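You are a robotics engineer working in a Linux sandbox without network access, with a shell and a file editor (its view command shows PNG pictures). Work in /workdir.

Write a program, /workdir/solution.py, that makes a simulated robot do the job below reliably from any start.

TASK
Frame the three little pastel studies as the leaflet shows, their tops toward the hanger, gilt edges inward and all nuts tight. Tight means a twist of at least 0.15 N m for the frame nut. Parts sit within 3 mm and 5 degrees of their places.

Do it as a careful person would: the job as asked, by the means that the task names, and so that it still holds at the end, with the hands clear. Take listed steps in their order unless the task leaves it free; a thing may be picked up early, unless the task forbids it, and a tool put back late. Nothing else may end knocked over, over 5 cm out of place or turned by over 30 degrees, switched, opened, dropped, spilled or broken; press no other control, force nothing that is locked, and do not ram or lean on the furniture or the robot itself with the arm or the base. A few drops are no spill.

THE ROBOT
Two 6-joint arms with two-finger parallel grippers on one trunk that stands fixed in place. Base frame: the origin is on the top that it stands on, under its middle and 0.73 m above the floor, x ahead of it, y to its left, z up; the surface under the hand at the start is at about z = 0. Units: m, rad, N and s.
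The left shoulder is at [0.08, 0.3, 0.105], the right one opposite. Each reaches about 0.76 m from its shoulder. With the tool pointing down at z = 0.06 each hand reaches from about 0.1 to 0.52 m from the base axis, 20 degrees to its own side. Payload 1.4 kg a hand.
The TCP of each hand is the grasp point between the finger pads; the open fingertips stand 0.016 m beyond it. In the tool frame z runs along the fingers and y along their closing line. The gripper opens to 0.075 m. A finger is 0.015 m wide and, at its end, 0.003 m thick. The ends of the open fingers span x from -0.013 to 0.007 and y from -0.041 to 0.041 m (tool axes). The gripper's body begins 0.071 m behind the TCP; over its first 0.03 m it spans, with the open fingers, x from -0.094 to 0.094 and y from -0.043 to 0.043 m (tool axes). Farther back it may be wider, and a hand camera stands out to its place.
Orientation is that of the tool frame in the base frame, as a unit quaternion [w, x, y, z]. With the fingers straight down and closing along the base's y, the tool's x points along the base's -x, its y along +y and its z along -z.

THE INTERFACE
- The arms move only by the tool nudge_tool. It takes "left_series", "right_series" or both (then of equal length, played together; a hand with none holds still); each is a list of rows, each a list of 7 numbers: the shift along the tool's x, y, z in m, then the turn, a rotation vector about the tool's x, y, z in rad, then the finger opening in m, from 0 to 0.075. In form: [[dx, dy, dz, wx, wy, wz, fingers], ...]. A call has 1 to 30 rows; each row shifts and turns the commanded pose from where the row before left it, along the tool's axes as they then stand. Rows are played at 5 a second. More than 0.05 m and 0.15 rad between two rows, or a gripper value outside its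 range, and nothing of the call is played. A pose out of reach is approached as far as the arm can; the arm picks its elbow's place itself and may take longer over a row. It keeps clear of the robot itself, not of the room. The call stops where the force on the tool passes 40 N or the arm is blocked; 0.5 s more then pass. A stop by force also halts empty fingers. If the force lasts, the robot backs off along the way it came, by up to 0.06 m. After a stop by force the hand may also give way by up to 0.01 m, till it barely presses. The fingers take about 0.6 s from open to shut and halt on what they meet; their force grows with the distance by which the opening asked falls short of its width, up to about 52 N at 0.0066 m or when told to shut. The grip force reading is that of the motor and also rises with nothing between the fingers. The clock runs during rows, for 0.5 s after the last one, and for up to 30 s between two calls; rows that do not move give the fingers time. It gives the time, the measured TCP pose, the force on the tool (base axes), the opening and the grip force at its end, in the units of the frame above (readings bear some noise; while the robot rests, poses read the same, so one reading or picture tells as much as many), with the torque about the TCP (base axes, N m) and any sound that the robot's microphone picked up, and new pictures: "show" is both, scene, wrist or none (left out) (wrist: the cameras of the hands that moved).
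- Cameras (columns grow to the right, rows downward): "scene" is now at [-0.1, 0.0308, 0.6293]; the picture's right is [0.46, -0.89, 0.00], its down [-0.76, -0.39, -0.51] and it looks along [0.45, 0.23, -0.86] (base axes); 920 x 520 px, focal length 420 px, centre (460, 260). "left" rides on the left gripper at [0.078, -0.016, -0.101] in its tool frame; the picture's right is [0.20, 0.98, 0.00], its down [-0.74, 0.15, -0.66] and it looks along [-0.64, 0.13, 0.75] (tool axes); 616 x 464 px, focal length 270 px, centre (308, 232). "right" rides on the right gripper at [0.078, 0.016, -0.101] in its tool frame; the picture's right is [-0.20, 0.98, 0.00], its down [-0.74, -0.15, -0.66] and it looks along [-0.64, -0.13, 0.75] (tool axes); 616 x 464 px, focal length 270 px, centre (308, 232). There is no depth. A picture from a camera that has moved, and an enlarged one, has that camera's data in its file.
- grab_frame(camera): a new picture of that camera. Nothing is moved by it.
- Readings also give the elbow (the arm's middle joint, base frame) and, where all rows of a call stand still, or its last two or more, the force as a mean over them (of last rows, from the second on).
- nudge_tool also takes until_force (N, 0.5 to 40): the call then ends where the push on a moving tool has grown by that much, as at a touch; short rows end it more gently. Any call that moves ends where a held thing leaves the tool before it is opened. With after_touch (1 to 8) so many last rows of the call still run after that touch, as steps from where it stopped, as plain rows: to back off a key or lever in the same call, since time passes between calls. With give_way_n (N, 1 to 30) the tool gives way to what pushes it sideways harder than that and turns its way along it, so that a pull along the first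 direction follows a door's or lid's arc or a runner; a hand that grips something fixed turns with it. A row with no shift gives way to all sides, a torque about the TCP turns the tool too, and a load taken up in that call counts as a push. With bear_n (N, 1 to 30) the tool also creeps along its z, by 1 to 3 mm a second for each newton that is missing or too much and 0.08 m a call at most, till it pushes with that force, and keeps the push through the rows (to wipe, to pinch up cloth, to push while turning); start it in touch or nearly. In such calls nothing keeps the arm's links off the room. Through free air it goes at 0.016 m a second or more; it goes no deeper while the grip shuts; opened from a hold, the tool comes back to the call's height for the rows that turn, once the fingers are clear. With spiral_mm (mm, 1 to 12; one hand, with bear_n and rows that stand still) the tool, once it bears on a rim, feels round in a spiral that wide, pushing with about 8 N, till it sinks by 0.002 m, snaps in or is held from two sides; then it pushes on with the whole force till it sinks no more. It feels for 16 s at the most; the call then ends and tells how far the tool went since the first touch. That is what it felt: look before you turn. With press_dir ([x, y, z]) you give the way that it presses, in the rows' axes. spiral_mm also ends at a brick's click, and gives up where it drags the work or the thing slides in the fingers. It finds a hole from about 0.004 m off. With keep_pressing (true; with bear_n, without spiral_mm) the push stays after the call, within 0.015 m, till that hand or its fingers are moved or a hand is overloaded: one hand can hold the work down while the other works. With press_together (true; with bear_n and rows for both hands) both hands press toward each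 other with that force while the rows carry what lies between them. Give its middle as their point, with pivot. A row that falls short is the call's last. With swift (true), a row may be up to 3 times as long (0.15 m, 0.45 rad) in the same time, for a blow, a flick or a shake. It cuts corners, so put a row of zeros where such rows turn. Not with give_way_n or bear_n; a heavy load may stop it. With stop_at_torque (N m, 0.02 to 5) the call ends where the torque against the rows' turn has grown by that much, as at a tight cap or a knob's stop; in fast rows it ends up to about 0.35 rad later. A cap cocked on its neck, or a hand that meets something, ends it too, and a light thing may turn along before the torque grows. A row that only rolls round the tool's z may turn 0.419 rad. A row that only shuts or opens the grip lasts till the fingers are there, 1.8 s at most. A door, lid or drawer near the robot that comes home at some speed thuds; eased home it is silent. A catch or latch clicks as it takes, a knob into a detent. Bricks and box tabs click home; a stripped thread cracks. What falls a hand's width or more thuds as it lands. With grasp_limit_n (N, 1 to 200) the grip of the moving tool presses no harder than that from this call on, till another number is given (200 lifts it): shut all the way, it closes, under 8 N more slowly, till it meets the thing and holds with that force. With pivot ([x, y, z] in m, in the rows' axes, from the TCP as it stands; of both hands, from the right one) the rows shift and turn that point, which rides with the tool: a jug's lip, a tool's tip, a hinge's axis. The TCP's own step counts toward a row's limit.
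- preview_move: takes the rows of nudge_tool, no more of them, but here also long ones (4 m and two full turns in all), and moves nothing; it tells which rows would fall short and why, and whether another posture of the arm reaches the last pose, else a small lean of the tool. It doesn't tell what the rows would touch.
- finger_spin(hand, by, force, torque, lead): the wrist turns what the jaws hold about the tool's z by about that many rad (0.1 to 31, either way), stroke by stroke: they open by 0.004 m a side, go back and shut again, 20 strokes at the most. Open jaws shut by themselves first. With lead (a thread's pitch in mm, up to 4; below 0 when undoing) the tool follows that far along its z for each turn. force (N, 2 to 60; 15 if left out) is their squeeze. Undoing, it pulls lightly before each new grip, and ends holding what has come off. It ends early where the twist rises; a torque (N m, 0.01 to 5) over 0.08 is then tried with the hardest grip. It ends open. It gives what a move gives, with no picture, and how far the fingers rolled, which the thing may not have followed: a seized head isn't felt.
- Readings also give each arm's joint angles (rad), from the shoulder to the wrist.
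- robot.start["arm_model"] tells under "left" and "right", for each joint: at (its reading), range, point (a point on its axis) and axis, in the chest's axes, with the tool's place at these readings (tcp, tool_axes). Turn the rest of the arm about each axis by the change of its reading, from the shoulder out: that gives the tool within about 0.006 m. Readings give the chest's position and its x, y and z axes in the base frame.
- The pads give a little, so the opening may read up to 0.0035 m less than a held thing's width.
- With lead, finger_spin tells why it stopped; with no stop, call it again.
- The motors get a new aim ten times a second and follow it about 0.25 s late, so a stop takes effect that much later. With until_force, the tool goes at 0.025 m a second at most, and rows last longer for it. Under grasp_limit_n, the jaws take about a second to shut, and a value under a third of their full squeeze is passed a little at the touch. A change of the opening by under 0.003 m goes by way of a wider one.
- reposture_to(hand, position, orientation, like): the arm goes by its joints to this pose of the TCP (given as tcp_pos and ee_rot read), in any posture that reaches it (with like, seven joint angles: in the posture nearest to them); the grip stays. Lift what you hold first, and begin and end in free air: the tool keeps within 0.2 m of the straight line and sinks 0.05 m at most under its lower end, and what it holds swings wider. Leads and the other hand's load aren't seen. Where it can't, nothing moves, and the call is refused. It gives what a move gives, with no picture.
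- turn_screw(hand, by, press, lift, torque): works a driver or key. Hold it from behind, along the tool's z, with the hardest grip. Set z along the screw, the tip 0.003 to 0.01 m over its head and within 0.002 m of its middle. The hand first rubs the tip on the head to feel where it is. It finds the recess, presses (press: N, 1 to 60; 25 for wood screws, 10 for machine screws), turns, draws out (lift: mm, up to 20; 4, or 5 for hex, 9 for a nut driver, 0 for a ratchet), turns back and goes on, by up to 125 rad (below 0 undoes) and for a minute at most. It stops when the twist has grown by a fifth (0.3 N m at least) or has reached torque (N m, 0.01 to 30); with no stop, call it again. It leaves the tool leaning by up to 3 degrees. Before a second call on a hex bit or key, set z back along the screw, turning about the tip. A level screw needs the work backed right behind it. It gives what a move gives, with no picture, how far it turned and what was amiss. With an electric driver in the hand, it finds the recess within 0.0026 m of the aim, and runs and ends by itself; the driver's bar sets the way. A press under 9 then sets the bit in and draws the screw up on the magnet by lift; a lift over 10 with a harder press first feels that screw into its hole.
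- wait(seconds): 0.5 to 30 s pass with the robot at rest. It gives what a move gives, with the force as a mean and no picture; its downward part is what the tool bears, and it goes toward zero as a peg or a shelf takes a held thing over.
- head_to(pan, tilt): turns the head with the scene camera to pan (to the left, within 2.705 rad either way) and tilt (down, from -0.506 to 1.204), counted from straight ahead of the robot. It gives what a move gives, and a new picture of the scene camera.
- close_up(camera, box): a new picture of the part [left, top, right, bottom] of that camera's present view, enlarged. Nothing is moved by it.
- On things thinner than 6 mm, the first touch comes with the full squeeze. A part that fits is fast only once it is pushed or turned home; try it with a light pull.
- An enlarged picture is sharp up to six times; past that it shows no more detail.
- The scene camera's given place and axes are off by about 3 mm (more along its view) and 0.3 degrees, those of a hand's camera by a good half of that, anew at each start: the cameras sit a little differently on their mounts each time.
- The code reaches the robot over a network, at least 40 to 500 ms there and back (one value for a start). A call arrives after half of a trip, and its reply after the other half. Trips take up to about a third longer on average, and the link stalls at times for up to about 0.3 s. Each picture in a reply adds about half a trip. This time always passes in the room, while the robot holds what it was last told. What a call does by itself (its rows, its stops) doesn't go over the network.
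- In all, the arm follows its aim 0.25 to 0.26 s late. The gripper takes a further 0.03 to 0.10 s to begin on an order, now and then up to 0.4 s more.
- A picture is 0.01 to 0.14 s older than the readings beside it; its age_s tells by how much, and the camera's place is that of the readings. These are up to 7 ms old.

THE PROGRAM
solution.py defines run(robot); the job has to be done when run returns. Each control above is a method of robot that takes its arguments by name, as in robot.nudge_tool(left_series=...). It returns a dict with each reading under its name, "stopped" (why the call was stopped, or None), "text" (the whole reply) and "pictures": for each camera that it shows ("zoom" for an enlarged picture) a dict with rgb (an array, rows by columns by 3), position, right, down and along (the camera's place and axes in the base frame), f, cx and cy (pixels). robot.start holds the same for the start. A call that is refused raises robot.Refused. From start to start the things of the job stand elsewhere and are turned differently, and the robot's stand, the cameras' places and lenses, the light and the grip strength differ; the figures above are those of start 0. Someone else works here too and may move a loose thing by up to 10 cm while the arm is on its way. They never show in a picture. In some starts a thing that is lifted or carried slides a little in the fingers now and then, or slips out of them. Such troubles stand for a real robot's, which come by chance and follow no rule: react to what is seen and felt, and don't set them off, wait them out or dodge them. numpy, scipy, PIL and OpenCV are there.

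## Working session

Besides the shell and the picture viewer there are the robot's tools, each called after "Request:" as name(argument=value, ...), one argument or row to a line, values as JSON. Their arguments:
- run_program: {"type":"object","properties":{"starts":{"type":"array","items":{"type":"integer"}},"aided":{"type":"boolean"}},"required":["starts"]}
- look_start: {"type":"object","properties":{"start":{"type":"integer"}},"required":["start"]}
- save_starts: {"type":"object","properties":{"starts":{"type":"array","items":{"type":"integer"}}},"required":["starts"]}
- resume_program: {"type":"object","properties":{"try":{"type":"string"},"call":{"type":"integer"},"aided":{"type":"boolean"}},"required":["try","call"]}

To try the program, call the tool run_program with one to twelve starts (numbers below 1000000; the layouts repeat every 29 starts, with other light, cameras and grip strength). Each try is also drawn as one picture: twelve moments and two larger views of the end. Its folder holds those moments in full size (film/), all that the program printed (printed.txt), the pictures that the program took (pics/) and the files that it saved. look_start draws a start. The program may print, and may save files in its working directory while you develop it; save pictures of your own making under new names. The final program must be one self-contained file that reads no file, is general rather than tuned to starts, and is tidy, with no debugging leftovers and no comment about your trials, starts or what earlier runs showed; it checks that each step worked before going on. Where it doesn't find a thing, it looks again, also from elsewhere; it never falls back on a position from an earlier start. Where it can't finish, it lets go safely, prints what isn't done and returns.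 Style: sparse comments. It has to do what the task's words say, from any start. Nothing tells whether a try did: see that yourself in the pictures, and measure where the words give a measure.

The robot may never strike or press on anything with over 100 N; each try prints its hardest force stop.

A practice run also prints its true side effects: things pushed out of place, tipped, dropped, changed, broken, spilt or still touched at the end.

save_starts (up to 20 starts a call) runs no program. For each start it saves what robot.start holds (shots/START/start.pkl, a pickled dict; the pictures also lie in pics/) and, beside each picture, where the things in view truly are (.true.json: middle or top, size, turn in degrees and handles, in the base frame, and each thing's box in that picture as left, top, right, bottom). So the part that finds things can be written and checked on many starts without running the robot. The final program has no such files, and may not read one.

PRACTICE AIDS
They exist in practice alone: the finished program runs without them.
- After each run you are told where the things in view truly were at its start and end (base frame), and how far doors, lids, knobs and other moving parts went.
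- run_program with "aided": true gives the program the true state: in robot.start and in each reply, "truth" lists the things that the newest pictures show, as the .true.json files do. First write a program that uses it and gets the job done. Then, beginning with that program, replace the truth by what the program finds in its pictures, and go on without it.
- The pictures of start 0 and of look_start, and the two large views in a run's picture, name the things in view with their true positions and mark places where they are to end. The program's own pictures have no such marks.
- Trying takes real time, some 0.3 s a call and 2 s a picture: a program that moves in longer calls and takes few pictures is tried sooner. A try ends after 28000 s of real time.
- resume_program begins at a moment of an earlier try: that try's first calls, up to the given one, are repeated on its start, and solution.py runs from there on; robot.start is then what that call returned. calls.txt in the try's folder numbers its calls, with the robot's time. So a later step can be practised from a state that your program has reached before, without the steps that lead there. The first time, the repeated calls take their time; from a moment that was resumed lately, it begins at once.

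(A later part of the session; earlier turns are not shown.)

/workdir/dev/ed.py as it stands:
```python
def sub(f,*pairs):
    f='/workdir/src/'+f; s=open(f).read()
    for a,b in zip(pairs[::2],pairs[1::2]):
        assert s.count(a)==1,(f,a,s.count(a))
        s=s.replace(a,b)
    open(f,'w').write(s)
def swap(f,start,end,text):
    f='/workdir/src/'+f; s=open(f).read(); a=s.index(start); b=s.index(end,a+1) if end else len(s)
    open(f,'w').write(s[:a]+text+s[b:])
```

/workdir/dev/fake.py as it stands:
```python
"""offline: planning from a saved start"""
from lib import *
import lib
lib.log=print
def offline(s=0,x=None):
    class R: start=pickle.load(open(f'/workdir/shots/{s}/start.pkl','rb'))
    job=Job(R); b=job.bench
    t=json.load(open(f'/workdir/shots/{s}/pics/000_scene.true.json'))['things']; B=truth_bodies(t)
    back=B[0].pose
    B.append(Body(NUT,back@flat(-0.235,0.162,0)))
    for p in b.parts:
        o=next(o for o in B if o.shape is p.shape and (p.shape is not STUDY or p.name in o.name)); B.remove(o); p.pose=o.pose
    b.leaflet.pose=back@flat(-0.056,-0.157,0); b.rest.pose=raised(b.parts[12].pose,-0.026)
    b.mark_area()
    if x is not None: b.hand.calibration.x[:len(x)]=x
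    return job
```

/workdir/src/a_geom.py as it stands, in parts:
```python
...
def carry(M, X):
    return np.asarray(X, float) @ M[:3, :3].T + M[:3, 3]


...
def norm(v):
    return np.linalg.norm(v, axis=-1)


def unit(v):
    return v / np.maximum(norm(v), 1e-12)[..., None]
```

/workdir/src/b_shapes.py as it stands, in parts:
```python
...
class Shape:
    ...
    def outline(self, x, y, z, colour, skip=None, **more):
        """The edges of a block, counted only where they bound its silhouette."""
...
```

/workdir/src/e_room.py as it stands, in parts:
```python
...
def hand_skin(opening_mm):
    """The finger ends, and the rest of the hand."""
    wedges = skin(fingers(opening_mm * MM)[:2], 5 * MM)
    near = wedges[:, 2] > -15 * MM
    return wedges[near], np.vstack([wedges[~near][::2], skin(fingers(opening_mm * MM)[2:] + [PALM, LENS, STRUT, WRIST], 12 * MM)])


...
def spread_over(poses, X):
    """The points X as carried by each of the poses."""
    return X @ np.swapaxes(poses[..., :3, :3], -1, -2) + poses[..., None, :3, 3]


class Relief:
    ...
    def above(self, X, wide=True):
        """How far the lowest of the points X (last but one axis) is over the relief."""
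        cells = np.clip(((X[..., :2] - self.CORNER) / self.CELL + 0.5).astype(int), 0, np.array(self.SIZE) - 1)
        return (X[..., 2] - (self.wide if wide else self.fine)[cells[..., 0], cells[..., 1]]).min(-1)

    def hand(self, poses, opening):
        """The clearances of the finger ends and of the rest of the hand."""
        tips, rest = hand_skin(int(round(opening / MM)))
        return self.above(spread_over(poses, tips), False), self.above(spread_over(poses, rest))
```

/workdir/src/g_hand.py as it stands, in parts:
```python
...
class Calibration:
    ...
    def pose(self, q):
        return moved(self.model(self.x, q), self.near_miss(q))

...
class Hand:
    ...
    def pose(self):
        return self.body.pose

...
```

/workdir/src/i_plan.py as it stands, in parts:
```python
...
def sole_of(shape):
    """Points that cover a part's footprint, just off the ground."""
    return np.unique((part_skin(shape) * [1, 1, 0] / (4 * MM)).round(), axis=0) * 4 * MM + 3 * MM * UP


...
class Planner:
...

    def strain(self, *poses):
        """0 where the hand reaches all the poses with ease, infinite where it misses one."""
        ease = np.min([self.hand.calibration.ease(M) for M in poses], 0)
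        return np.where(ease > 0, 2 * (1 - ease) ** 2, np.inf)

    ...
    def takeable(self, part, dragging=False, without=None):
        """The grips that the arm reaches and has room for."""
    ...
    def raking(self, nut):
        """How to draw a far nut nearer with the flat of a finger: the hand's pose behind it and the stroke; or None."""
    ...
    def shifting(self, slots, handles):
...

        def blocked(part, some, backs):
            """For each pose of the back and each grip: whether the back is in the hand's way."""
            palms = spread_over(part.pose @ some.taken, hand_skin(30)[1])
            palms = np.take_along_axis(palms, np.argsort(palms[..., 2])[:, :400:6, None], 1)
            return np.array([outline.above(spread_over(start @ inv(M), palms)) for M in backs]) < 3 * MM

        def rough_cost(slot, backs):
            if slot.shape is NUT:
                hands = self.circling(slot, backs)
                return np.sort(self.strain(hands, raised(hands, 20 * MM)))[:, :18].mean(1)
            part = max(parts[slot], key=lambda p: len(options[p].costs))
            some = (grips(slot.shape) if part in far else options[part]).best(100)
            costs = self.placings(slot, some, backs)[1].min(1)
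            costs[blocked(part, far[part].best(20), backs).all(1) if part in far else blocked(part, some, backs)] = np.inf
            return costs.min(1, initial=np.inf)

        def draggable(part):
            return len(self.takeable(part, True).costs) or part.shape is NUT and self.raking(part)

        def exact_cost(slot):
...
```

View /tmp/m.png

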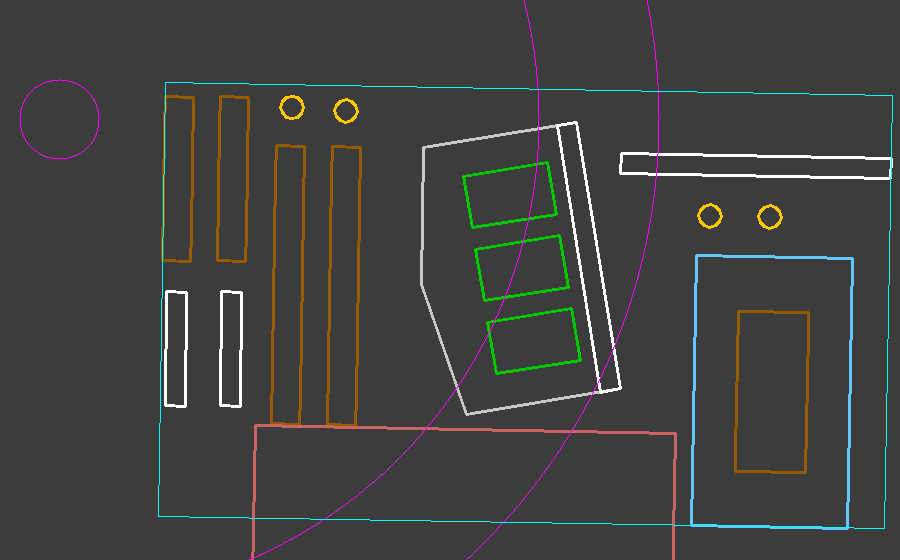

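```bash
cd /workdir/dev; python3 - <<'E'
from ed import *
swap('i_plan.py','''        def blocked(part, some, backs):''','''        def rough_cost(slot, backs):''','''        def blocked(part, some, backs):
            """For each pose of the back and each grip: whether the back is in the way of the hand or of what it drags."""
            X = spread_over(part.pose @ some.taken, hand_skin(30)[1])
            X = np.take_along_axis(X, np.argsort(X[..., 2])[:, :400:6, None], 1)
            if part in far:
                X = np.hstack([X, np.tile(carry(part.pose, sole_of(part.shape)[::20]), (len(X), 1, 1))])
                X = np.hstack([X + self.homeward(part) * share for share in (0, 0.5, 1)])
            return np.array([outline.above(spread_over(start @ inv(M), X)) for M in backs]) < 2 * MM

''')
sub('i_plan.py','''            return len(self.takeable(part, True).costs) or part.shape is NUT and self.raking(part)
''','''            some = self.takeable(part, True)
            return len(some.costs) and not blocked(part, some, [bench.back.pose]).all() or part.shape is NUT and self.raking(part)
''',
'''        def blocked(part, some, backs):''','''        def blocked(part, some, backs):''',
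'''    def strain(self, *poses):''','''    def homeward(self, part):
        """A shift that brings a far part nearer to the arm's foot."""
        away = (part.pose[:3, 3] - self.hand.chain.foot) * [1, 1, 0]
        return -unit(away) * np.clip(norm(away) - 0.5, 0, 0.1)

    def strain(self, *poses):''')
E
export OMP_NUM_THREADS=1 OPENBLAS_NUM_THREADS=1
python3 t_plan.py 14 | grep -v "PLAN place\|PLAN tight" | cut -c1-150 & python3 t_plan.py 14 "[0,0,0,8.4*DEG,0,0,0.033,0,0]" 5 | grep -v "PLAN place\|PLAN tight" | cut -c1-150 > /tmp/o2; wait; echo; cat /tmp/o2
```

```text
PLAN fetch long spacer [756.0 302.0 9.0 | yaw 179.00 lean 0.00] [568.8 291.5 9.0 | yaw -177.92 lean 0.00] [130.0 -0.0 20.7 | yaw 180.00 lean 150.00]
PLAN shift [524.2 146.5 9.0 | yaw -1.00 lean 0.00] [507.8 144.6 9.0 | yaw -2.45 lean 0.00] long spacer [0.0 68.0 12.0 | yaw 180.00 lean 0.00] [26.7 -0
   4.5s
PLAN fetch long spacer [756.0 254.0 9.0 | yaw 179.00 lean 0.00] [593.7 266.9 9.0 | yaw 170.01 lean 0.00] [130.0 -0.0 20.7 | yaw 180.00 lean 150.00]
PLAN shift [507.8 144.6 9.0 | yaw -2.45 lean 0.00] [530.2 155.7 9.0 | yaw 41.78 lean 0.00] long spacer [0.0 68.0 12.0 | yaw 180.00 lean 0.00] [1.7 -0.
   4.5s
PLAN shift [530.2 155.7 9.0 | yaw 41.78 lean 0.00] [355.9 171.0 9.0 | yaw 46.79 lean 0.00] long moulding [0.0 68.0 33.0 | yaw 180.00 lean 0.00] [42.5 
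   10.7s
PLAN rake [710.0 204.0 9.0 | yaw 179.00 lean 0.00] [721.9 203.3 35.0 | yaw 81.59 lean 134.00] [-69.2, 10.2, -0.0]
PLAN fetch nut [640.8 214.2 9.0 | yaw 179.00 lean 0.00] [527.7 305.7 9.0 | yaw 179.00 lean 0.00] [1.9 -1.1 21.9 | yaw 150.00 lean 145.00]
PLAN rake [770.0 203.0 9.0 | yaw 179.00 lean 0.00] [778.7 201.3 32.1 | yaw 72.21 lean 120.00] [-66.7, 21.4, -0.0]
PLAN rake [703.3 224.4 9.0 | yaw 179.00 lean 0.00] [715.2 224.0 35.0 | yaw 83.29 lean 134.00] [-69.5, 8.2, -0.0]
PLAN fetch nut [633.8 232.6 9.0 | yaw 179.00 lean 0.00] [511.5 282.2 9.0 | yaw 179.00 lean 0.00] [1.9 0.5 22.2 | yaw -165.00 lean 150.00]
PLAN shift [355.9 171.0 9.0 | yaw 46.79 lean 0.00] [301.6 205.7 9.0 | yaw -0.38 lean 0.00] short moulding [-125.0 0.0 33.0 | yaw -90.00 lean 0.00] [9.
DONE 31 fails 0
total 27s, 244 MB

PLAN fetch long spacer [756.0 302.0 9.0 | yaw 179.00 lean 0.00] [575.9 301.3 9.0 | yaw 179.12 lean 0.00] [129.2 -0.0 20.9 | yaw 180.00 lean 155.00]
PLAN fetch long spacer [756.0 254.0 9.0 | yaw 179.00 lean 0.00] [611.4 260.1 9.0 | yaw -179.08 lean 0.00] [129.2 -0.0 20.9 | yaw 180.00 lean 155.00]
PLAN shift [524.2 146.5 9.0 | yaw -1.00 lean 0.00] [527.7 162.0 9.0 | yaw 45.24 lean 0.00] long spacer [0.0 68.0 12.0 | yaw 180.00 lean 0.00] [-23.3 0
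   5.6s
PLAN shift [527.7 162.0 9.0 | yaw 45.24 lean 0.00] [348.2 169.3 9.0 | yaw 45.24 lean 0.00] long moulding [0.0 68.0 33.0 | yaw 180.00 lean 0.00] [41.7 
   7.2s
PLAN rake [710.0 204.0 9.0 | yaw 179.00 lean 0.00] [721.9 203.3 35.0 | yaw 81.59 lean 134.00] [-69.2, 10.2, -0.0]
PLAN fetch nut [640.8 214.2 9.0 | yaw 179.00 lean 0.00] [550.8 205.1 9.0 | yaw 179.00 lean 0.00] [1.7 -0.4 22.4 | yaw 165.00 lean 155.00]
PLAN rake [770.0 203.0 9.0 | yaw 179.00 lean 0.00] [780.9 202.4 34.2 | yaw -87.79 lean 130.00] [-69.9, -2.7, -0.0]
PLAN rake [700.1 200.3 9.0 | yaw 179.00 lean 0.00] [711.9 199.5 35.0 | yaw 81.14 lean 134.00] [-69.2, 10.8, -0.0]
PLAN fetch nut [630.9 211.1 9.0 | yaw 179.00 lean 0.00] [557.6 222.1 9.0 | yaw 179.00 lean 0.00] [1.7 -0.4 22.4 | yaw 165.00 lean 155.00]
DONE 29 fails 0
total 18s, 240 MB
```

```bash
cat /workdir/solution.py
```

```text
import sys; sys.path.insert(0,'/workdir/dev')
from dbg import *
import lib
def run(robot):
    lib.run(begin(robot))
```

Request:
run_program(
  starts=[0,5,14,17,20,27],
  aided=true,
)

```text
start 0: the program ran to its end; ended at 891 s after 569 calls; force stops 0; side effects: none; picture: runs/046_start0/film.png
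truly, at the start (base frame, m): frame back middle [0.501, 0.146, 0.039], turned -179.0 degrees; little hill study middle [0.386, 0.298, 0.017], turned -179.0 degrees; little birch study middle [0.542, 0.3, 0.017], turned -179.0 degrees; little pear study middle [0.464, 0.299, 0.017], turned -179.0 degrees; long spacer middle [0.729, 0.319, 0.018], turned -179.0 degrees; short spacer middle [0.21, 0.074, 0.018], turned -89.0 degrees; long moulding middle [0.322, 0.14, 0.016], turned -89.0 degrees; short moulding middle [0.208, 0.244, 0.016], turned -89.0 degrees; long spacer middle [0.73, 0.271, 0.018], turned -179.0 degrees; short spacer middle [0.155, 0.073, 0.018], turned -89.0 degrees; long moulding middle [0.266, 0.14, 0.016], turned -89.0 degrees; short moulding middle [0.153, 0.243, 0.016], turned -89.0 degrees; glazing sheet middle [0.753, 0.046, 0.036], turned -89.0 degrees; frame nut middle [0.746, 0.221, 0.016], turned -179.0 degrees; frame nut middle [0.686, 0.22, 0.016], turned -179.0 degrees; frame nut middle [0.319, 0.315, 0.016], turned -179.0 degrees
truly, at the end (base frame, m): frame back middle [0.341, 0.165, 0.039], turned -133.0 degrees; little hill study middle [0.383, 0.227, 0.026], turned -133.0 degrees; little birch study middle [0.333, 0.173, 0.026], turned -133.0 degrees; little pear study middle [0.281, 0.119, 0.026], turned -133.0 degrees; long spacer middle [0.283, 0.22, 0.03], turned -133.0 degrees; short spacer middle [0.418, 0.265, 0.03], turned -43.0 degrees; long moulding middle [0.382, 0.127, 0.049], turned 47.0 degrees; short moulding middle [0.247, 0.081, 0.049], turned -43.0 degrees; long spacer middle [0.382, 0.127, 0.03], turned -133.0 degrees; short spacer middle [0.247, 0.081, 0.03], turned -43.0 degrees; long moulding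 middle [0.282, 0.219, 0.049], turned -133.0 degrees; short moulding middle [0.153, 0.243, 0.016], turned -89.0 degrees; glazing sheet middle [0.332, 0.173, 0.041], turned -133.0 degrees; frame nut middle [0.745, 0.221, 0.016], turned -179.0 degrees; frame nut middle [0.685, 0.22, 0.016], turned -179.0 degrees; frame nut middle [0.319, 0.315, 0.016], turned -179.0 degrees
Setback: the arm stopped: stopped in row 8 (left hand): the arm was blocked (arm near the robot's body); the commanded pose is now the measured one
Setback: the arm stopped: out of reach
Setback: the arm stopped: out of reach
Setback: the arm stopped: out of reach
Setback: no way to bring the short moulding to its place
Setback: no way to bring the short moulding to its place
Setback: no way to bring the short moulding to its place
Giving up: no way to bring the short moulding to its place
Not done: short moulding, nut, nut, nut, nut

start 5: the program ran to its end; ended at 1883 s after 1281 calls; force stops 0; side effects: none; picture: runs/046_start5/film.png
truly, at the start (base frame, m): frame back middle [0.503, 0.122, 0.039], turned 178.0 degrees; little hill study middle [0.395, 0.279, 0.017], turned 178.0 degrees; little birch study middle [0.551, 0.273, 0.017], turned 178.0 degrees; little pear study middle [0.473, 0.276, 0.017], turned 178.0 degrees; long spacer middle [0.739, 0.283, 0.018], turned 178.0 degrees; short spacer middle [0.208, 0.064, 0.018], turned -92.0 degrees; long moulding middle [0.323, 0.124, 0.016], turned -92.0 degrees; short moulding middle [0.215, 0.233, 0.016], turned -92.0 degrees; long spacer middle [0.737, 0.235, 0.018], turned 178.0 degrees; short spacer middle [0.153, 0.066, 0.018], turned -92.0 degrees; long moulding middle [0.267, 0.126, 0.016],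 turned -92.0 degrees; short moulding middle [0.16, 0.235, 0.016], turned -92.0 degrees; glazing sheet middle [0.749, 0.009, 0.036], turned -92.0 degrees; frame nut middle [0.75, 0.184, 0.016], turned 178.0 degrees; frame nut middle [0.69, 0.186, 0.016], turned 178.0 degrees; frame nut middle [0.329, 0.299, 0.016], turned 178.0 degrees
truly, at the end (base frame, m): frame back middle [0.33, 0.166, 0.039], turned -111.0 degrees; little hill study middle [0.345, 0.239, 0.026], turned -111.0 degrees; little birch study middle [0.318, 0.17, 0.026], turned -111.0 degrees; little pear study middle [0.291, 0.101, 0.026], turned -111.0 degrees; long spacer middle [0.256, 0.196, 0.03], turned -111.0 degrees; short spacer middle [0.366, 0.287, 0.03], turned -21.0 degrees; long moulding middle [0.382, 0.146, 0.049], turned 69.0 degrees; short moulding middle [0.273, 0.054, 0.049], turned -21.0 degrees; long spacer middle [0.382, 0.145, 0.03], turned -111.0 degrees; short spacer middle [0.273, 0.054, 0.03], turned -21.0 degrees; long moulding middle [0.255, 0.195, 0.049], turned -111.0 degrees; short moulding middle [0.364, 0.287, 0.049], turned 159.0 degrees; glazing sheet middle [0.319, 0.171, 0.04], turned -111.0 degrees; frame nut middle [0.428, 0.262, 0.063], turned 132.0 degrees; frame nut middle [0.337, 0.029, 0.063], turned -131.0 degrees; frame nut middle [0.21, 0.079, 0.063], turned -88.0 degrees
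Setback: the arm stopped: stopped in row 9 (left hand): the arm was blocked (arm near the robot's body); the commanded pose is now the measured one
Setback: the arm stopped: out of reach
Setback: the arm stopped: out of reach
Setback: the arm stopped: out of reach
Setback: the nut did not follow
Setback: the nut has moved
Setback: the nut has moved
The studies are framed and all four nuts are tight.

start 14: the program ran to its end; ended at 1843 s after 1286 calls; force stops 0; side effects: none; picture: runs/046_start14/film.png
truly, at the start (base frame, m): frame back middle [0.524, 0.135, 0.039], turned 179.0 degrees; little hill study middle [0.413, 0.29, 0.017], turned 179.0 degrees; little birch study middle [0.569, 0.288, 0.017], turned 179.0 degrees; little pear study middle [0.491, 0.289, 0.017], turned 179.0 degrees; long spacer middle [0.756, 0.302, 0.018], turned 179.0 degrees; short spacer middle [0.231, 0.071, 0.018], turned -91.0 degrees; long moulding middle [0.344, 0.134, 0.016], turned -91.0 degrees; short moulding middle [0.233, 0.241, 0.016], turned -91.0 degrees; long spacer middle [0.756, 0.254, 0.018], turned 179.0 degrees; short spacer middle [0.176, 0.071, 0.018], turned -91.0 degrees; long moulding middle [0.288, 0.135, 0.016], turned -91.0 degrees; short moulding middle [0.178, 0.241, 0.016], turned -91.0 degrees; glazing sheet middle [0.772, 0.028, 0.036], turned -91.0 degrees; frame nut middle [0.77, 0.203, 0.016], turned 179.0 degrees; frame nut middle [0.71, 0.204, 0.016], turned 179.0 degrees; frame nut middle [0.346, 0.309, 0.016], turned 179.0 degrees
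truly, at the end (base frame, m): frame back middle [0.351, 0.185, 0.039], turned -121.0 degrees; little hill study middle [0.38, 0.253, 0.026], turned -122.0 degrees; little birch study middle [0.342, 0.19, 0.026], turned -121.0 degrees; little pear study middle [0.303, 0.127, 0.026], turned -121.0 degrees; long spacer middle [0.283, 0.226, 0.03], turned -121.0 degrees; short spacer middle [0.407, 0.297, 0.03], turned -32.0 degrees; long moulding middle [0.399, 0.155, 0.049], turned 59.0 degrees; short moulding middle [0.276, 0.084, 0.049], turned -31.0 degrees; long spacer middle [0.399, 0.155, 0.03], turned -122.0 degrees; short spacer middle [0.276, 0.084, 0.03], turned -31.0 degrees; long moulding middle [0.284, 0.226, 0.049], turned -121.0 degrees; short moulding middle [0.407, 0.297, 0.049], turned 148.0 degrees; glazing sheet middle [0.341, 0.19, 0.04], turned -121.0 degrees; frame nut middle [0.465, 0.262, 0.063], turned 18.0 degrees; frame nut middle [0.334, 0.049, 0.063], turned 154.0 degrees; frame nut middle [0.349, 0.333, 0.063], turned 85.0 degrees
Setback: the long spacer is not where it was
Setback: the arm stopped: out of reach
Setback: the arm stopped: out of reach
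Setback: the arm stopped: out of reach
Setback: the arm stopped: out of reach
Setback: the nut is not where it was
Setback: the nut did not follow
The studies are framed and all four nuts are tight.

start 17: the program ran to its end; ended at 787 s after 655 calls; force stops 0; side effects: none; picture: runs/046_start17/film.png
truly, at the start (base frame, m): frame back middle [0.498, 0.145, 0.039], turned 180.0 degrees; little hill study middle [0.385, 0.299, 0.017], turned 180.0 degrees; little birch study middle [0.541, 0.298, 0.017], turned 180.0 degrees; little pear study middle [0.463, 0.298, 0.017], turned 180.0 degrees; long spacer middle [0.729, 0.314, 0.018], turned 180.0 degrees; short spacer middle [0.206, 0.077, 0.018], turned -90.0 degrees; long moulding middle [0.318, 0.142, 0.016], turned -90.0 degrees; short moulding middle [0.206, 0.247, 0.016], turned -90.0 degrees; long spacer middle [0.728, 0.266, 0.018], turned 180.0 degrees; short spacer middle [0.151, 0.077, 0.018], turned -90.0 degrees; long moulding middle [0.262, 0.142, 0.016], turned -90.0 degrees; short moulding middle [0.151, 0.247, 0.016], turned -90.0 degrees; glazing sheet middle [0.748, 0.04, 0.036], turned -90.0 degrees; frame nut middle [0.743, 0.215, 0.016], turned 180.0 degrees; frame nut middle [0.683, 0.216, 0.016], turned 180.0 degrees; frame nut middle [0.319, 0.317, 0.016], turned 180.0 degrees
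truly, at the end (base frame, m): frame back middle [0.359, 0.175, 0.039], turned -134.0 degrees; little hill study middle [0.403, 0.235, 0.026], turned -134.0 degrees; little birch study middle [0.35, 0.182, 0.026], turned -134.0 degrees; little pear study middle [0.298, 0.13, 0.026], turned -134.0 degrees; long spacer middle [0.302, 0.231, 0.03], turned -134.0 degrees; short spacer middle [0.439, 0.272, 0.03], turned -45.0 degrees; long moulding middle [0.301, 0.23, 0.049], turned -134.0 degrees; short moulding middle [0.264, 0.093, 0.049], turned -44.0 degrees; long spacer middle [0.399, 0.135, 0.03], turned -134.0 degrees; short spacer middle [0.263, 0.093, 0.03], turned -44.0 degrees; long moulding middle [0.4, 0.136, 0.049], turned 46.0 degrees; short moulding middle [0.151, 0.247, 0.016], turned -90.0 degrees; glazing sheet middle [0.35, 0.183, 0.041], turned -134.0 degrees; frame nut middle [0.743, 0.215, 0.016], turned 180.0 degrees; frame nut middle [0.683, 0.216, 0.016], turned 180.0 degrees; frame nut middle [0.318, 0.317, 0.016], turned 180.0 degrees
Setback: the arm stopped: stopped in row 8 (left hand): the arm was blocked (arm near the robot's body); the commanded pose is now the measured one
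Setback: the arm stopped: out of reach
Setback: the arm stopped: out of reach
Setback: the arm stopped: out of reach
Setback: the arm stopped: out of reach
Setback: the arm stopped: out of reach
Setback: the arm stopped: out of reach
Giving up: the arm stopped: out of reach
Not done: short moulding, nut, nut, nut, nut

start 20: the program ran to its end; ended at 245 s after 182 calls; force stops 0; side effects: none; picture: runs/046_start20/film.png
truly, at the start (base frame, m): frame back middle [0.513, 0.14, 0.039], turned -179.0 degrees; little hill study middle [0.398, 0.293, 0.017], turned -179.0 degrees; little birch study middle [0.554, 0.294, 0.017], turned -179.0 degrees; little pear study middle [0.476, 0.293, 0.017], turned -179.0 degrees; long spacer middle [0.741, 0.312, 0.018], turned -179.0 degrees; short spacer middle [0.221, 0.069, 0.018], turned -89.0 degrees; long moulding middle [0.333, 0.135, 0.016], turned -89.0 degrees; short moulding middle [0.22, 0.239, 0.016], turned -89.0 degrees; long spacer middle [0.742, 0.264, 0.018], turned -179.0 degrees; short spacer middle [0.166, 0.068, 0.018], turned -89.0 degrees; long moulding middle [0.277, 0.134, 0.016], turned -89.0 degrees; short moulding middle [0.165, 0.238, 0.016], turned -89.0 degrees; glazing sheet middle [0.764, 0.039, 0.036], turned -89.0 degrees; frame nut middle [0.757, 0.214, 0.016], turned -179.0 degrees; frame nut middle [0.697, 0.213, 0.016], turned -179.0 degrees; frame nut middle [0.331, 0.31, 0.016], turned -179.0 degrees
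truly, at the end (base frame, m): frame back middle [0.547, 0.135, 0.039], turned 180.0 degrees; little hill study middle [0.622, 0.146, 0.026], turned 180.0 degrees; little birch study middle [0.548, 0.146, 0.026], turned 180.0 degrees; little pear study middle [0.473, 0.147, 0.026], turned 180.0 degrees; long spacer middle [0.741, 0.312, 0.018], turned -179.0 degrees; short spacer middle [0.221, 0.069, 0.018], turned -89.0 degrees; long moulding middle [0.333, 0.135, 0.016], turned -89.0 degrees; short moulding middle [0.22, 0.239, 0.016], turned -89.0 degrees; long spacer middle [0.742, 0.264, 0.018], turned -179.0 degrees; short spacer middle [0.166, 0.068, 0.018], turned -89.0 degrees; long moulding middle [0.277, 0.134, 0.016], turned -89.0 degrees; short moulding middle [0.165, 0.238, 0.016], turned -89.0 degrees; glazing sheet middle [0.764, 0.039, 0.036], turned -89.0 degrees; frame nut middle [0.757, 0.214, 0.016], turned -179.0 degrees; frame nut middle [0.697, 0.213, 0.016], turned -179.0 degrees; frame nut middle [0.331, 0.31, 0.016], turned -179.0 degrees
Setback: missed the hill
Setback: missed the hill
Setback: no way to bring the hill to its place
Setback: no way to bring the hill to its place
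Setback: no way to bring the hill to its place
Setback: no way to bring the hill to its place
Setback: no way to bring the hill to its place
Giving up: no way to bring the hill to its place
Not done: hill, long spacer, long spacer, short spacer, short spacer, glazing, long moulding, long moulding, short moulding, short moulding, nut, nut, nut, nut

start 27: the program ran to its end; ended at 67 s after 52 calls; force stops 0; side effects: none; picture: runs/046_start27/film.png
truly, at the start (base frame, m): frame back middle [0.514, 0.134, 0.039], turned 179.0 degrees; little hill study middle [0.402, 0.289, 0.017], turned 179.0 degrees; little birch study middle [0.558, 0.288, 0.017], turned 179.0 degrees; little pear study middle [0.48, 0.288, 0.017], turned 179.0 degrees; long spacer middle [0.745, 0.302, 0.018], turned 179.0 degrees; short spacer middle [0.221, 0.069, 0.018], turned -91.0 degrees; long moulding middle [0.334, 0.133, 0.016], turned -91.0 degrees; short moulding middle [0.223, 0.239, 0.016], turned -91.0 degrees; long spacer middle [0.745, 0.254, 0.018], turned 179.0 degrees; short spacer middle [0.166, 0.069, 0.018], turned -91.0 degrees; long moulding middle [0.278, 0.133, 0.016], turned -91.0 degrees; short moulding middle [0.168, 0.239, 0.016], turned -91.0 degrees; glazing sheet middle [0.763, 0.028, 0.036], turned -91.0 degrees; frame nut middle [0.759, 0.203, 0.016], turned 179.0 degrees; frame nut middle [0.699, 0.204, 0.016], turned 179.0 degrees; frame nut middle [0.336, 0.308, 0.016], turned 179.0 degrees
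truly, at the end (base frame, m): frame back middle [0.514, 0.134, 0.039], turned 179.0 degrees; little hill study middle [0.402, 0.289, 0.017], turned 179.0 degrees; little birch study middle [0.558, 0.288, 0.017], turned 179.0 degrees; little pear study middle [0.48, 0.288, 0.017], turned 179.0 degrees; long spacer middle [0.745, 0.302, 0.018], turned 179.0 degrees; short spacer middle [0.221, 0.069, 0.018], turned -91.0 degrees; long moulding middle [0.334, 0.133, 0.016], turned -91.0 degrees; short moulding middle [0.223, 0.239, 0.016], turned -91.0 degrees; long spacer middle [0.745, 0.254, 0.018], turned 179.0 degrees; short spacer middle [0.166, 0.069, 0.018], turned -91.0 degrees; long moulding middle [0.278, 0.133, 0.016], turned -91.0 degrees; short moulding middle [0.168, 0.239, 0.016], turned -91.0 degrees; glazing sheet middle [0.763, 0.028, 0.036], turned -91.0 degrees; frame nut middle [0.759, 0.203, 0.016], turned 179.0 degrees; frame nut middle [0.699, 0.204, 0.016], turned 179.0 degrees; frame nut middle [0.336, 0.308, 0.016], turned 179.0 degrees
Setback: the glazing has moved
Setback: the glazing has moved
Setback: the glazing has moved
Setback: the glazing has moved
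Setback: the glazing has moved
Setback: the glazing has moved
Setback: the glazing has moved
Giving up: the glazing has moved
Not done: pear, birch, hill, long spacer, long spacer, short spacer, short spacer, glazing, long moulding, long moulding, short moulding, short moulding, nut, nut, nut, nut
```

```bash
cd /workdir/runs; ls -d 046*; for d in 046*; do echo $d $(stat -c %y $d/log.txt | cut -c12-19) $(stat -c %y $d/ck_* | sort | head -1 | cut -c12-19) $(grep CHECKPOINT $d/log.txt | tail -1); done; du -sh 046_start5; df -h /workdir | tail -1
```

```text
046_start0
046_start14
046_start17
046_start20
046_start27
046_start5
046_start0 20:08:32 19:37:30 CHECKPOINT 567 trouble t=0 pics 253
046_start14 20:52:05 19:37:17 CHECKPOINT 1283 step t=1830 pics 441
046_start17 20:06:40 19:37:15 CHECKPOINT 653 trouble t=783 pics 270
046_start20 19:43:01 19:37:37 CHECKPOINT 180 trouble t=0 pics 81
046_start27 19:37:20 19:36:02 CHECKPOINT 50 trouble t=0 pics 33
046_start5 20:52:18 19:37:31 CHECKPOINT 1279 step t=1877 pics 444
552M	046_start5
/dev/vda        252G  5.5G   76G   7% /
```

View /workdir/runs/046_start5/film.png

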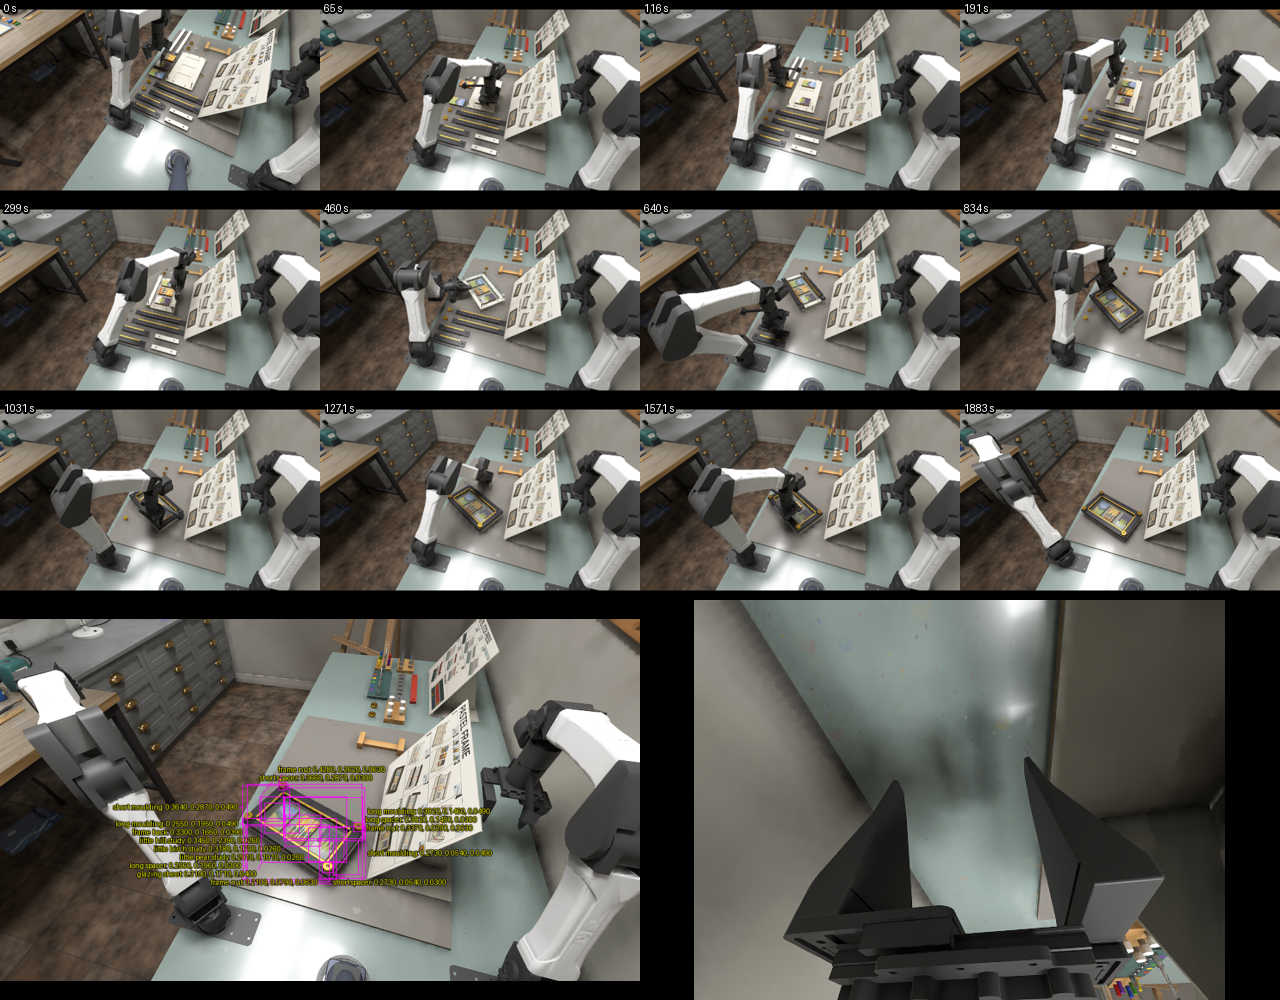

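```bash
cd /workdir; cut -c1-260 runs/046_start27/log.txt | grep -v "^  File\|^    \(rai\|self\|ret\)\|Traceback\|^$" | head -40; ls runs/046_start27/*.jpg | tr '\n' ' ' | sed 's/runs.046_start27.//g'
```

```text
 fit#5 first_survey reach 5 bbac:0.95/614 lspa:1.00/150 lspa:1.00/146 lmou:0.98/477 lmou:0.99/417 smou:0.92/200 smou:0.90/146 sspa:1.00/73 sspa:1.00/70 hhil:0.99/111 bbir:0.99/151 ppea:1.00/136 ggla:0.56/95 nnut:1.00/52 nnut:0.99/55 nnut:1.00/43 nnut:1.00/26
 fit#5 first_survey reach 12 llea:1.00/35
      leaflet moved [-0.5 1.6 0.0 | -0.00 -0.00 -0.10] sd [0.7 0.4 0.0 | 0.00 0.00 0.14] [457.6 -12.9 10.4 | yaw -0.42 lean 0.00]
 fit#5 refit reach 8 rres:0.90/82
      rest moved [8.2 2.1 0.0 | -0.00 0.00 -0.05] sd [0.2 0.2 0.0 | 0.00 0.00 0.25] [765.3 26.3 9.0 | yaw 89.39 lean 0.00]
 fit#5 look reach 35 bbac:0.92/131 lspa:1.00/16 lspa:1.00/15 lmou:0.89/104 hhil:1.00/66 bbir:0.91/49 ppea:0.90/59 nnut:1.00/31 rres:0.85/10
      hand moved [0.4 -2.6 3.2 | -1.10 4.05 0.87] sd [0.1 0.2 0.3 | 0.07 0.08 0.04] [399.1 293.4 112.3 | yaw 36.11 lean 174.82]
 fit#7 look reach 21 bbac:0.85/148 lspa:1.00/14 lmou:0.98/202 lmou:0.92/97 hhil:0.92/57 bbir:0.97/43 ppea:0.91/42 ggla:0.54/9 nnut:0.80/25 nnut:0.75/33
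      hand moved [0.1 1.5 -0.5 | -0.01 0.37 0.18] sd [0.1 0.2 0.2 | 0.08 0.06 0.03] [352.2 228.7 121.0 | yaw 16.57 lean 179.10]
 fit#9 look reach 22 bbac:0.86/145 lspa:1.00/19 lmou:0.97/159 lmou:0.96/117 smou:0.95/126 smou:0.95/105 sspa:1.00/32 hhil:1.00/67 bbir:0.98/48 ppea:0.96/66 ggla:0.42/13 nnut:0.98/33 nnut:0.98/9 nnut:0.79/15 rres:0.67/14
      hand moved [0.8 3.0 -0.3 | -0.09 -0.33 -0.00] sd [0.1 0.1 0.1 | 0.06 0.03 0.02] [322.7 237.0 124.4 | yaw 153.93 lean 179.91]
 fit#11 look reach 24 bbac:0.89/176 lspa:0.95/40 lspa:0.92/25 bbir:0.97/64 ppea:0.96/76 ggla:0.52/29 nnut:0.85/12 nnut:0.80/10 rres:0.73/12
      hand moved [-2.8 -0.4 -0.9 | 0.41 0.42 -0.30] sd [0.1 0.2 0.2 | 0.07 0.07 0.05] [492.1 190.0 125.1 | yaw 0.56 lean 155.18]
 fit#13 look reach 21 bbac:0.90/128 lspa:1.00/27 lspa:1.00/36 lmou:0.98/126 lmou:0.91/129 smou:0.93/159 smou:0.97/108 hhil:0.95/51 bbir:0.97/46 ppea:0.88/47 nnut:0.99/13
      hand moved [-0.4 -0.7 -0.5 | 0.45 -0.55 -0.23] sd [0.1 0.2 0.1 | 0.08 0.03 0.03] [400.9 215.1 121.7 | yaw 29.14 lean 179.19]
 fit#14 strays reach 4 bbac:0.87/179 lspa:1.00/28 lspa:1.00/27 lmou:0.98/176 lmou:0.97/186 smou:0.91/113 smou:0.94/105 sspa:1.00/65 sspa:1.00/61 hhil:1.00/43 ppea:0.97/17 ggla:0.39/33 nnut:0.99/16 nnut:0.96/17 nnut:0.99/11 rres:0.93/30
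TROUBLE the glazing has moved
lib.Trouble: the glazing has moved
CHECKPOINT 14 trouble t=0 pics 9
 fit#19 strays reach 4 bbac:0.95/609 lspa:1.00/149 lspa:1.00/146 lmou:0.98/475 lmou:0.99/417 smou:0.92/201 smou:0.89/145 sspa:1.00/72 sspa:1.00/70 hhil:0.99/111 bbir:1.00/151 ppea:0.99/131 ggla:0.55/94 nnut:1.00/51 nnut:0.98/54 nnut:1.00/44 nnut:1.00/26 rres:0
 fit#20 strays reach 4 bbac:0.91/206 lspa:1.00/52 lspa:1.00/52 lmou:0.98/176 lmou:0.97/186 smou:0.90/113 smou:0.92/119 sspa:1.00/65 sspa:1.00/61 hhil:0.98/50 bbir:0.95/43 ppea:1.00/46 ggla:0.39/33 nnut:0.99/16 nnut:0.97/17 nnut:1.00/12 nnut:0.99/11 rres:0.93/3
TROUBLE the glazing has moved
lib.Trouble: the glazing has moved
CHECKPOINT 20 trouble t=0 pics 13
 fit#25 strays reach 4 bbac:0.95/609 lspa:1.00/149 lspa:1.00/146 lmou:0.98/475 lmou:0.99/417 smou:0.92/201 smou:0.90/145 sspa:1.00/72 sspa:1.00/70 hhil:0.99/111 bbir:1.00/151 ppea:0.99/131 ggla:0.55/94 nnut:1.00/51 nnut:0.98/54 nnut:1.00/44 nnut:1.00/26 rres:0
 fit#26 strays reach 4 bbac:0.91/206 lspa:1.00/52 lspa:1.00/52 lmou:0.98/176 lmou:0.97/186 smou:0.90/113 smou:0.92/119 sspa:1.00/65 sspa:1.00/61 hhil:0.98/50 bbir:0.95/43 ppea:1.00/46 ggla:0.39/33 nnut:0.99/16 nnut:0.97/17 nnut:1.00/12 nnut:0.99/11 rres:0.93/3
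TROUBLE the glazing has moved
lib.Trouble: the glazing has moved
CHECKPOINT 26 trouble t=0 pics 17
 fit#31 strays reach 4 bbac:0.95/609 lspa:1.00/149 lspa:1.00/146 lmou:0.98/475 lmou:0.99/417 smou:0.92/201 smou:0.90/145 sspa:1.00/72 sspa:1.00/70 hhil:0.99/111 bbir:1.00/151 ppea:0.99/131 ggla:0.55/94 nnut:1.00/51 nnut:0.98/54 nnut:1.00/44 nnut:1.00/26 rres:0
 fit#32 strays reach 4 bbac:0.91/206 lspa:1.00/52 lspa:1.00/52 lmou:0.98/176 lmou:0.97/186 smou:0.90/113 smou:0.93/119 sspa:1.00/65 sspa:1.00/61 hhil:0.98/50 bbir:0.95/43 ppea:1.00/46 ggla:0.39/33 nnut:0.99/16 nnut:0.97/17 nnut:1.00/12 nnut:0.99/11 rres:0.93/3
TROUBLE the glazing has moved
lib.Trouble: the glazing has moved
CHECKPOINT 32 trouble t=0 pics 21
 fit#37 strays reach 4 bbac:0.95/609 lspa:1.00/149 lspa:1.00/146 lmou:0.98/475 lmou:0.99/417 smou:0.92/201 smou:0.89/145 sspa:1.00/72 sspa:1.00/70 hhil:0.99/111 bbir:1.00/151 ppea:0.99/131 ggla:0.55/94 nnut:1.00/51 nnut:0.98/54 nnut:1.00/44 nnut:1.00/26 rres:0
 fit#38 strays reach 4 bbac:0.91/206 lspa:1.00/52 lspa:1.00/52 lmou:0.98/176 lmou:0.97/186 smou:0.90/113 smou:0.93/119 sspa:1.00/65 sspa:1.00/61 hhil:0.98/50 bbir:0.95/43 ppea:1.00/46 ggla:0.39/33 nnut:0.99/16 nnut:0.97/17 nnut:1.00/12 nnut:0.99/11 rres:0.93/3
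TROUBLE the glazing has moved
lib.Trouble: the glazing has moved
CHECKPOINT 38 trouble t=0 pics 25
 fit#43 strays reach 4 bbac:0.95/609 lspa:1.00/149 lspa:1.00/146 lmou:0.98/475 lmou:0.99/417 smou:0.93/201 smou:0.89/145 sspa:1.00/72 sspa:1.00/70 hhil:0.99/111 bbir:1.00/151 ppea:0.99/131 ggla:0.55/94 nnut:1.00/51 nnut:0.98/54 nnut:1.00/44 nnut:1.00/26 rres:0
f005_0.jpg f005_1.jpg f005_2.jpg f007_0.jpg f009_0.jpg f011_0.jpg f013_0.jpg f014_0.jpg f019_0.jpg f019_1.jpg f019_2.jpg f020_0.jpg f025_0.jpg f025_1.jpg f025_2.jpg f026_0.jpg f031_0.jpg f031_1.jpg f031_2.jpg f032_0.jpg f037_0.jpg f037_1.jpg f037_2.jpg f038_0.jpg f043_0.jpg f043_1.jpg f043_2.jpg f044_0.jpg f049_0.jpg f049_1.jpg f049_2.jpg f050_0.jpg 
```

```bash
cd /workdir; cat src/c_fit.py
```

```text
# ---------------------------------------------------------------- fitting shapes to pictures

class Body:
    """A thing's pose, kept relative to the parent that it rides on, if any."""

    def __init__(self, shape, pose, name=''):
        self.shape, self.local, self.parent = shape, pose, None
        self.name = name or (shape.name if shape else '')
        self.support, self.seen = 0.0, 0.0
        self.seated = self.askew = False

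    @property
    def pose(self):
        return self.local if self.parent is None else self.parent.pose @ self.local

    @pose.setter
    def pose(self, M):
        self.local = M if self.parent is None else inv(self.parent.pose) @ M

    def attach(self, parent):
        pose = self.pose
        self.parent = parent
        self.pose = pose

    def rides(self, other):
        return self is other or self.parent is not None and self.parent.rides(other)


class View:
    """A picture whose camera rides on the body mount, at offset."""

    def __init__(self, picture, mount, offset=np.eye(4), blockers=()):
        self.rgb = picture['rgb']
        self.soft = cv2.GaussianBlur(self.rgb.astype(np.float32), (0, 0), 0.9)
        self.f, self.centre = picture['f'], np.array([picture['cx'], picture['cy']]) - 0.5
        self.mount, self.offset, self.blockers = mount, offset, list(blockers)

    @property
    def pose(self):
        return self.mount.pose @ self.offset

    def project(self, X):
        d = carry(inv(self.pose), X)
        return self.centre + self.f * d[..., :2] / np.maximum(d[..., 2:], 1e-3)

    def inside(self, X, border=2):
        uv = self.project(X)
        return ((uv > border) & (uv < np.array(self.rgb.shape[1::-1]) - 1 - border)).all(-1)

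    def colours(self, uv):
        uv = np.asarray(uv, np.float32)
        grid = uv.reshape(uv.shape[0], -1, 2)
        return cv2.remap(self.soft, grid[..., 0], grid[..., 1], cv2.INTER_LINEAR,
                         borderMode=cv2.BORDER_REPLICATE).reshape(uv.shape[:-1] + (3,))

    def clear(self, X, bodies):
        """Which of the points X are in the picture and hidden by nothing."""
        free, eye = self.inside(X), self.pose[:3, 3]
        lumps = [(b.pose, b.shape.solids, -0.3 * MM) for b in bodies if b.shape is not GLAZING]
        lumps += [(carrier.pose, solids, slack) for carrier, solids, slack in self.blockers]
        for pose, solids, slack in lumps:
            back = inv(pose)
            local, origin = carry(back, X), carry(back, eye)
            for solid in solids:
                if free.any():
                    free[free] = ~solid.hides(origin, local[free], slack)
        return free


def camera_pose(picture):
    return frame(square(np.c_[picture['right'], picture['down'], picture['along']]), picture['position'])


def edge_evidence(view, body, bodies, reach):
    """For each visible edge sample, the strongest image edges across it within reach (m)."""
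    s, R, C = body.shape, body.pose[:3, :3], view.pose
    X = carry(body.pose, s.p)
    sight = unit(C[:3, 3] - X) @ R
    bulge = unit(np.cross(s.along, sight)) * s.flank[:, None]
    X, inward = X + bulge @ R.T, s.inward - unit(bulge)
    a, b = (s.n1 * sight).sum(1), (s.n2 * sight).sum(1)
    keep = np.flatnonzero((a * b < 0) | ~s.n1.any(1))
    keep = keep[view.clear(X[keep], bodies)] if len(keep) else keep
    if len(keep) < 3:
        return None
    X = X[keep]
    uv = view.project(X)
    step = view.project(X + s.along[keep] @ R.T * 0.1 * MM) - uv
    along = unit(step)
    across = np.c_[-along[:, 1], along[:, 0]]
    d = carry(inv(C), X)
    scale = view.f / d[:, 2]
    slope = (np.c_[across, -(across * d[:, :2]).sum(1) / d[:, 2]] * scale[:, None]) @ C[:3, :3].T
    sense = np.sign((slope * (inward[keep] @ R.T)).sum(1))
    length = norm(step) / (0.1 * MM) * s.span[keep]
    half = int(np.clip(reach * np.percentile(scale, 70), 4, 70))
    sideways = np.linspace(-0.4, 0.4, 5)[None, :] * np.clip(length, 1, 10)[:, None]
    grid = (uv[:, None, None] + np.arange(-half - 2, half + 3)[None, :, None, None] * across[:, None, None]
            + sideways[:, None, :, None] * along[:, None, None])
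    profile = view.colours(grid).mean(2)
    change = (profile[:, 2:] - profile[:, :-2]) / 2
    colour = s.colour[keep]
    signed = (change * colour[:, None]).sum(2) * sense[:, None]
    g = np.where(colour.any(1)[:, None], signed, norm(change) / np.sqrt(3))
    left, mid, right = g[:, :-2], g[:, 1:-1], g[:, 2:]
    peak = np.where((mid > left) & (mid >= right) & (mid > 0.8), mid, 0)
    best = np.argsort(-peak, axis=1)[:, :6]
    pick = lambda v: np.take_along_axis(v, best, 1)
    fine = 0.5 * pick(left - right) / np.minimum(pick(left - 2 * mid + right), -1e-6)
    height = pick(peak)
    strength = height / (height + 3.0) * np.sqrt(height / np.maximum(height[:, :1], 1e-6)).clip(0.45, 1)
    swell = sense * np.where(colour.sum(1) < -0.5, -1, 1) * np.hypot(0.3, 0.08 * MM * scale)
    return dict(view=view, body=body, X=X, slope=slope, scale=scale, swell=swell,
                at=best - half + np.clip(fine, -0.5, 0.5), strength=strength,
                weight=s.weight[keep] * np.minimum(1, length / 6))


class Problem:
    """Edge evidence, linear in the motions of the free bodies and in how much each outline looks swollen."""

    def __init__(self, views, fitted, bodies, free, reach):
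        self.found = [e for v in views for b in fitted for e in [edge_evidence(v, b, bodies, reach)] if e]
        rows = []
        for n, e in enumerate(self.found):
            J = np.zeros((len(e['X']), 6 * len(free) + len(self.found)))
            J[:, 6 * len(free) + n] = e['swell']
            for k, b in enumerate(free):
                sign = e['body'].rides(b) - e['view'].mount.rides(b)
                if sign:
                    J[:, 6 * k:6 * k + 6] = sign * np.c_[e['slope'], np.cross(e['X'] - b.pose[:3, 3], e['slope'])]
            rows.append(J)
        if rows:
            self.J = np.vstack(rows)
            for key in ('at', 'strength', 'weight', 'scale'):
                setattr(self, key, np.concatenate([e[key] for e in self.found]))
            self.noise = np.hypot(0.5, 0.15 * MM * self.scale)

    def match(self, d, blur):
        """Per sample: how well an image edge agrees after the motion d, and where that edge is."""
        width = np.hypot(2 * self.noise, blur * self.scale)
        fit = self.strength * np.exp(-0.5 * ((self.at - (self.J @ d)[:, None]) / width[:, None]) ** 2)
        k = fit.argmax(1)
        rows = np.arange(len(k))
        return fit[rows, k], self.at[rows, k], width

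    def settle(self, d, mean, stiffness, blurs):
        swells = len(self.found)
        d, mean, stiffness = np.pad(d, (0, swells)), np.pad(mean, (0, swells)), block_diag(stiffness, np.eye(swells))
        for blur in blurs:
            fit, at, width = self.match(d, blur)
            w = fit * self.weight / width ** 2
            information = (self.J * w[:, None]).T @ self.J + stiffness
            d = np.linalg.solve(information, self.J.T @ (w * at) + stiffness @ mean)
        score = self.match(d, blurs[-1])[0] @ self.weight - 0.5 * (d - mean) @ stiffness @ (d - mean)
        return score, d, information

    def candidates(self, mean, spread, blur, tries, rng):
        """The best of many motions drawn from the prior."""
        some = rng.permutation(len(self.J))[:500]
        offsets = np.arange(-90, 91)
        width = np.hypot(2 * self.noise, blur * self.scale)[some, None, None]
        table = (self.strength[some, :, None] * np.exp(-0.5 * ((self.at[some, :, None] - offsets) / width) ** 2)).max(1)
        table *= self.weight[some, None]
        draws = mean + (rng.standard_normal((tries, len(mean))) * rng.uniform(0.3, 1.3, (tries, 1))) @ spread.T
        for shrink in (0.3, 0.12, 0):
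            shift = np.clip(np.rint(draws @ self.J[some, :len(mean)].T).astype(int) + 90, 0, 180)
            best = draws[np.argsort(-table[np.arange(len(some)), shift].sum(1))[:24]]
            noise = rng.standard_normal((24 * 40, len(mean))) @ spread.T * shrink
            draws = np.vstack([best, np.repeat(best, 40, 0) + noise])
        return list(best[::2])


def fit(views, fitted, bodies, priors, reach, tries=0):
    """Moves the bodies in priors {body: covariance}, parents first, till the fitted ones match the views.

    Sets each fitted body's support (share of its visible edges found) and seen (their amount),
    and returns the covariance of the poses."""
    free = list(priors)
    expected = [b.local for b in free]
    spread = np.linalg.cholesky(block_diag(*priors.values()))
    stiffness = np.linalg.inv(spread @ spread.T)
    rng = np.random.default_rng(0)
    for b in fitted:
        b.support = b.seen = 0.0
    stages = [(reach, tries), (max(reach / 3, 2.5 * MM), 0), (2 * MM, 0)]
    for span, count in stages[0 if tries or reach > 3 * MM else 1:]:
        problem = Problem(views, fitted, bodies, free, span)
        if not problem.found:
            return spread @ spread.T
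        mean = np.concatenate([gap(b.pose, b.pose @ inv(b.local) @ M) for b, M in zip(free, expected)])
        blur = min(span / 5, 2.5 * MM)
        starts = [0 * mean] + (problem.candidates(mean, spread, blur, count, rng) if count else [])
        blurs = np.r_[blur, blur, blur, blur / 2, blur / 2, blur / 4, blur / 4, 0, 0] if span > 2 * MM else np.zeros(5)
        _, d, information = max((problem.settle(d, mean, stiffness, blurs) for d in starts), key=lambda r: r[0])
        for k, b in enumerate(free):
            b.pose = moved(b.pose, d[6 * k:6 * k + 6])
    agree = np.minimum(problem.match(d, 0.2 * MM)[0] / 0.45, 1)
    for e, a in zip(problem.found, np.split(agree, np.cumsum([len(e['X']) for e in problem.found]))):
        e['body'].support += a @ e['weight']
        e['body'].seen += e['weight'].sum()
    for b in fitted:
        b.support /= max(b.seen, 1e-6)
    return np.linalg.inv(information)[:len(spread), :len(spread)]


def agreement(bodies):
    """The support of the bodies taken together, and how much of them was seen."""
    seen = sum(b.seen for b in bodies)
    return sum(b.support * b.seen for b in bodies) / max(seen, 1e-6), seen


def lying(shift, yaw, lift=0.01 * MM, lean=0.005 * DEG):
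    return np.diag([shift, shift, lift, lean, lean, yaw]) ** 2


def loose(shift, angle):
    return np.diag([shift] * 3 + [angle] * 3) ** 2


def in_axes(M, cov):
    """A covariance given in the axes of M, in base axes."""
    R = block_diag(M[:3, :3], M[:3, :3])
    return R @ cov @ R.T
```

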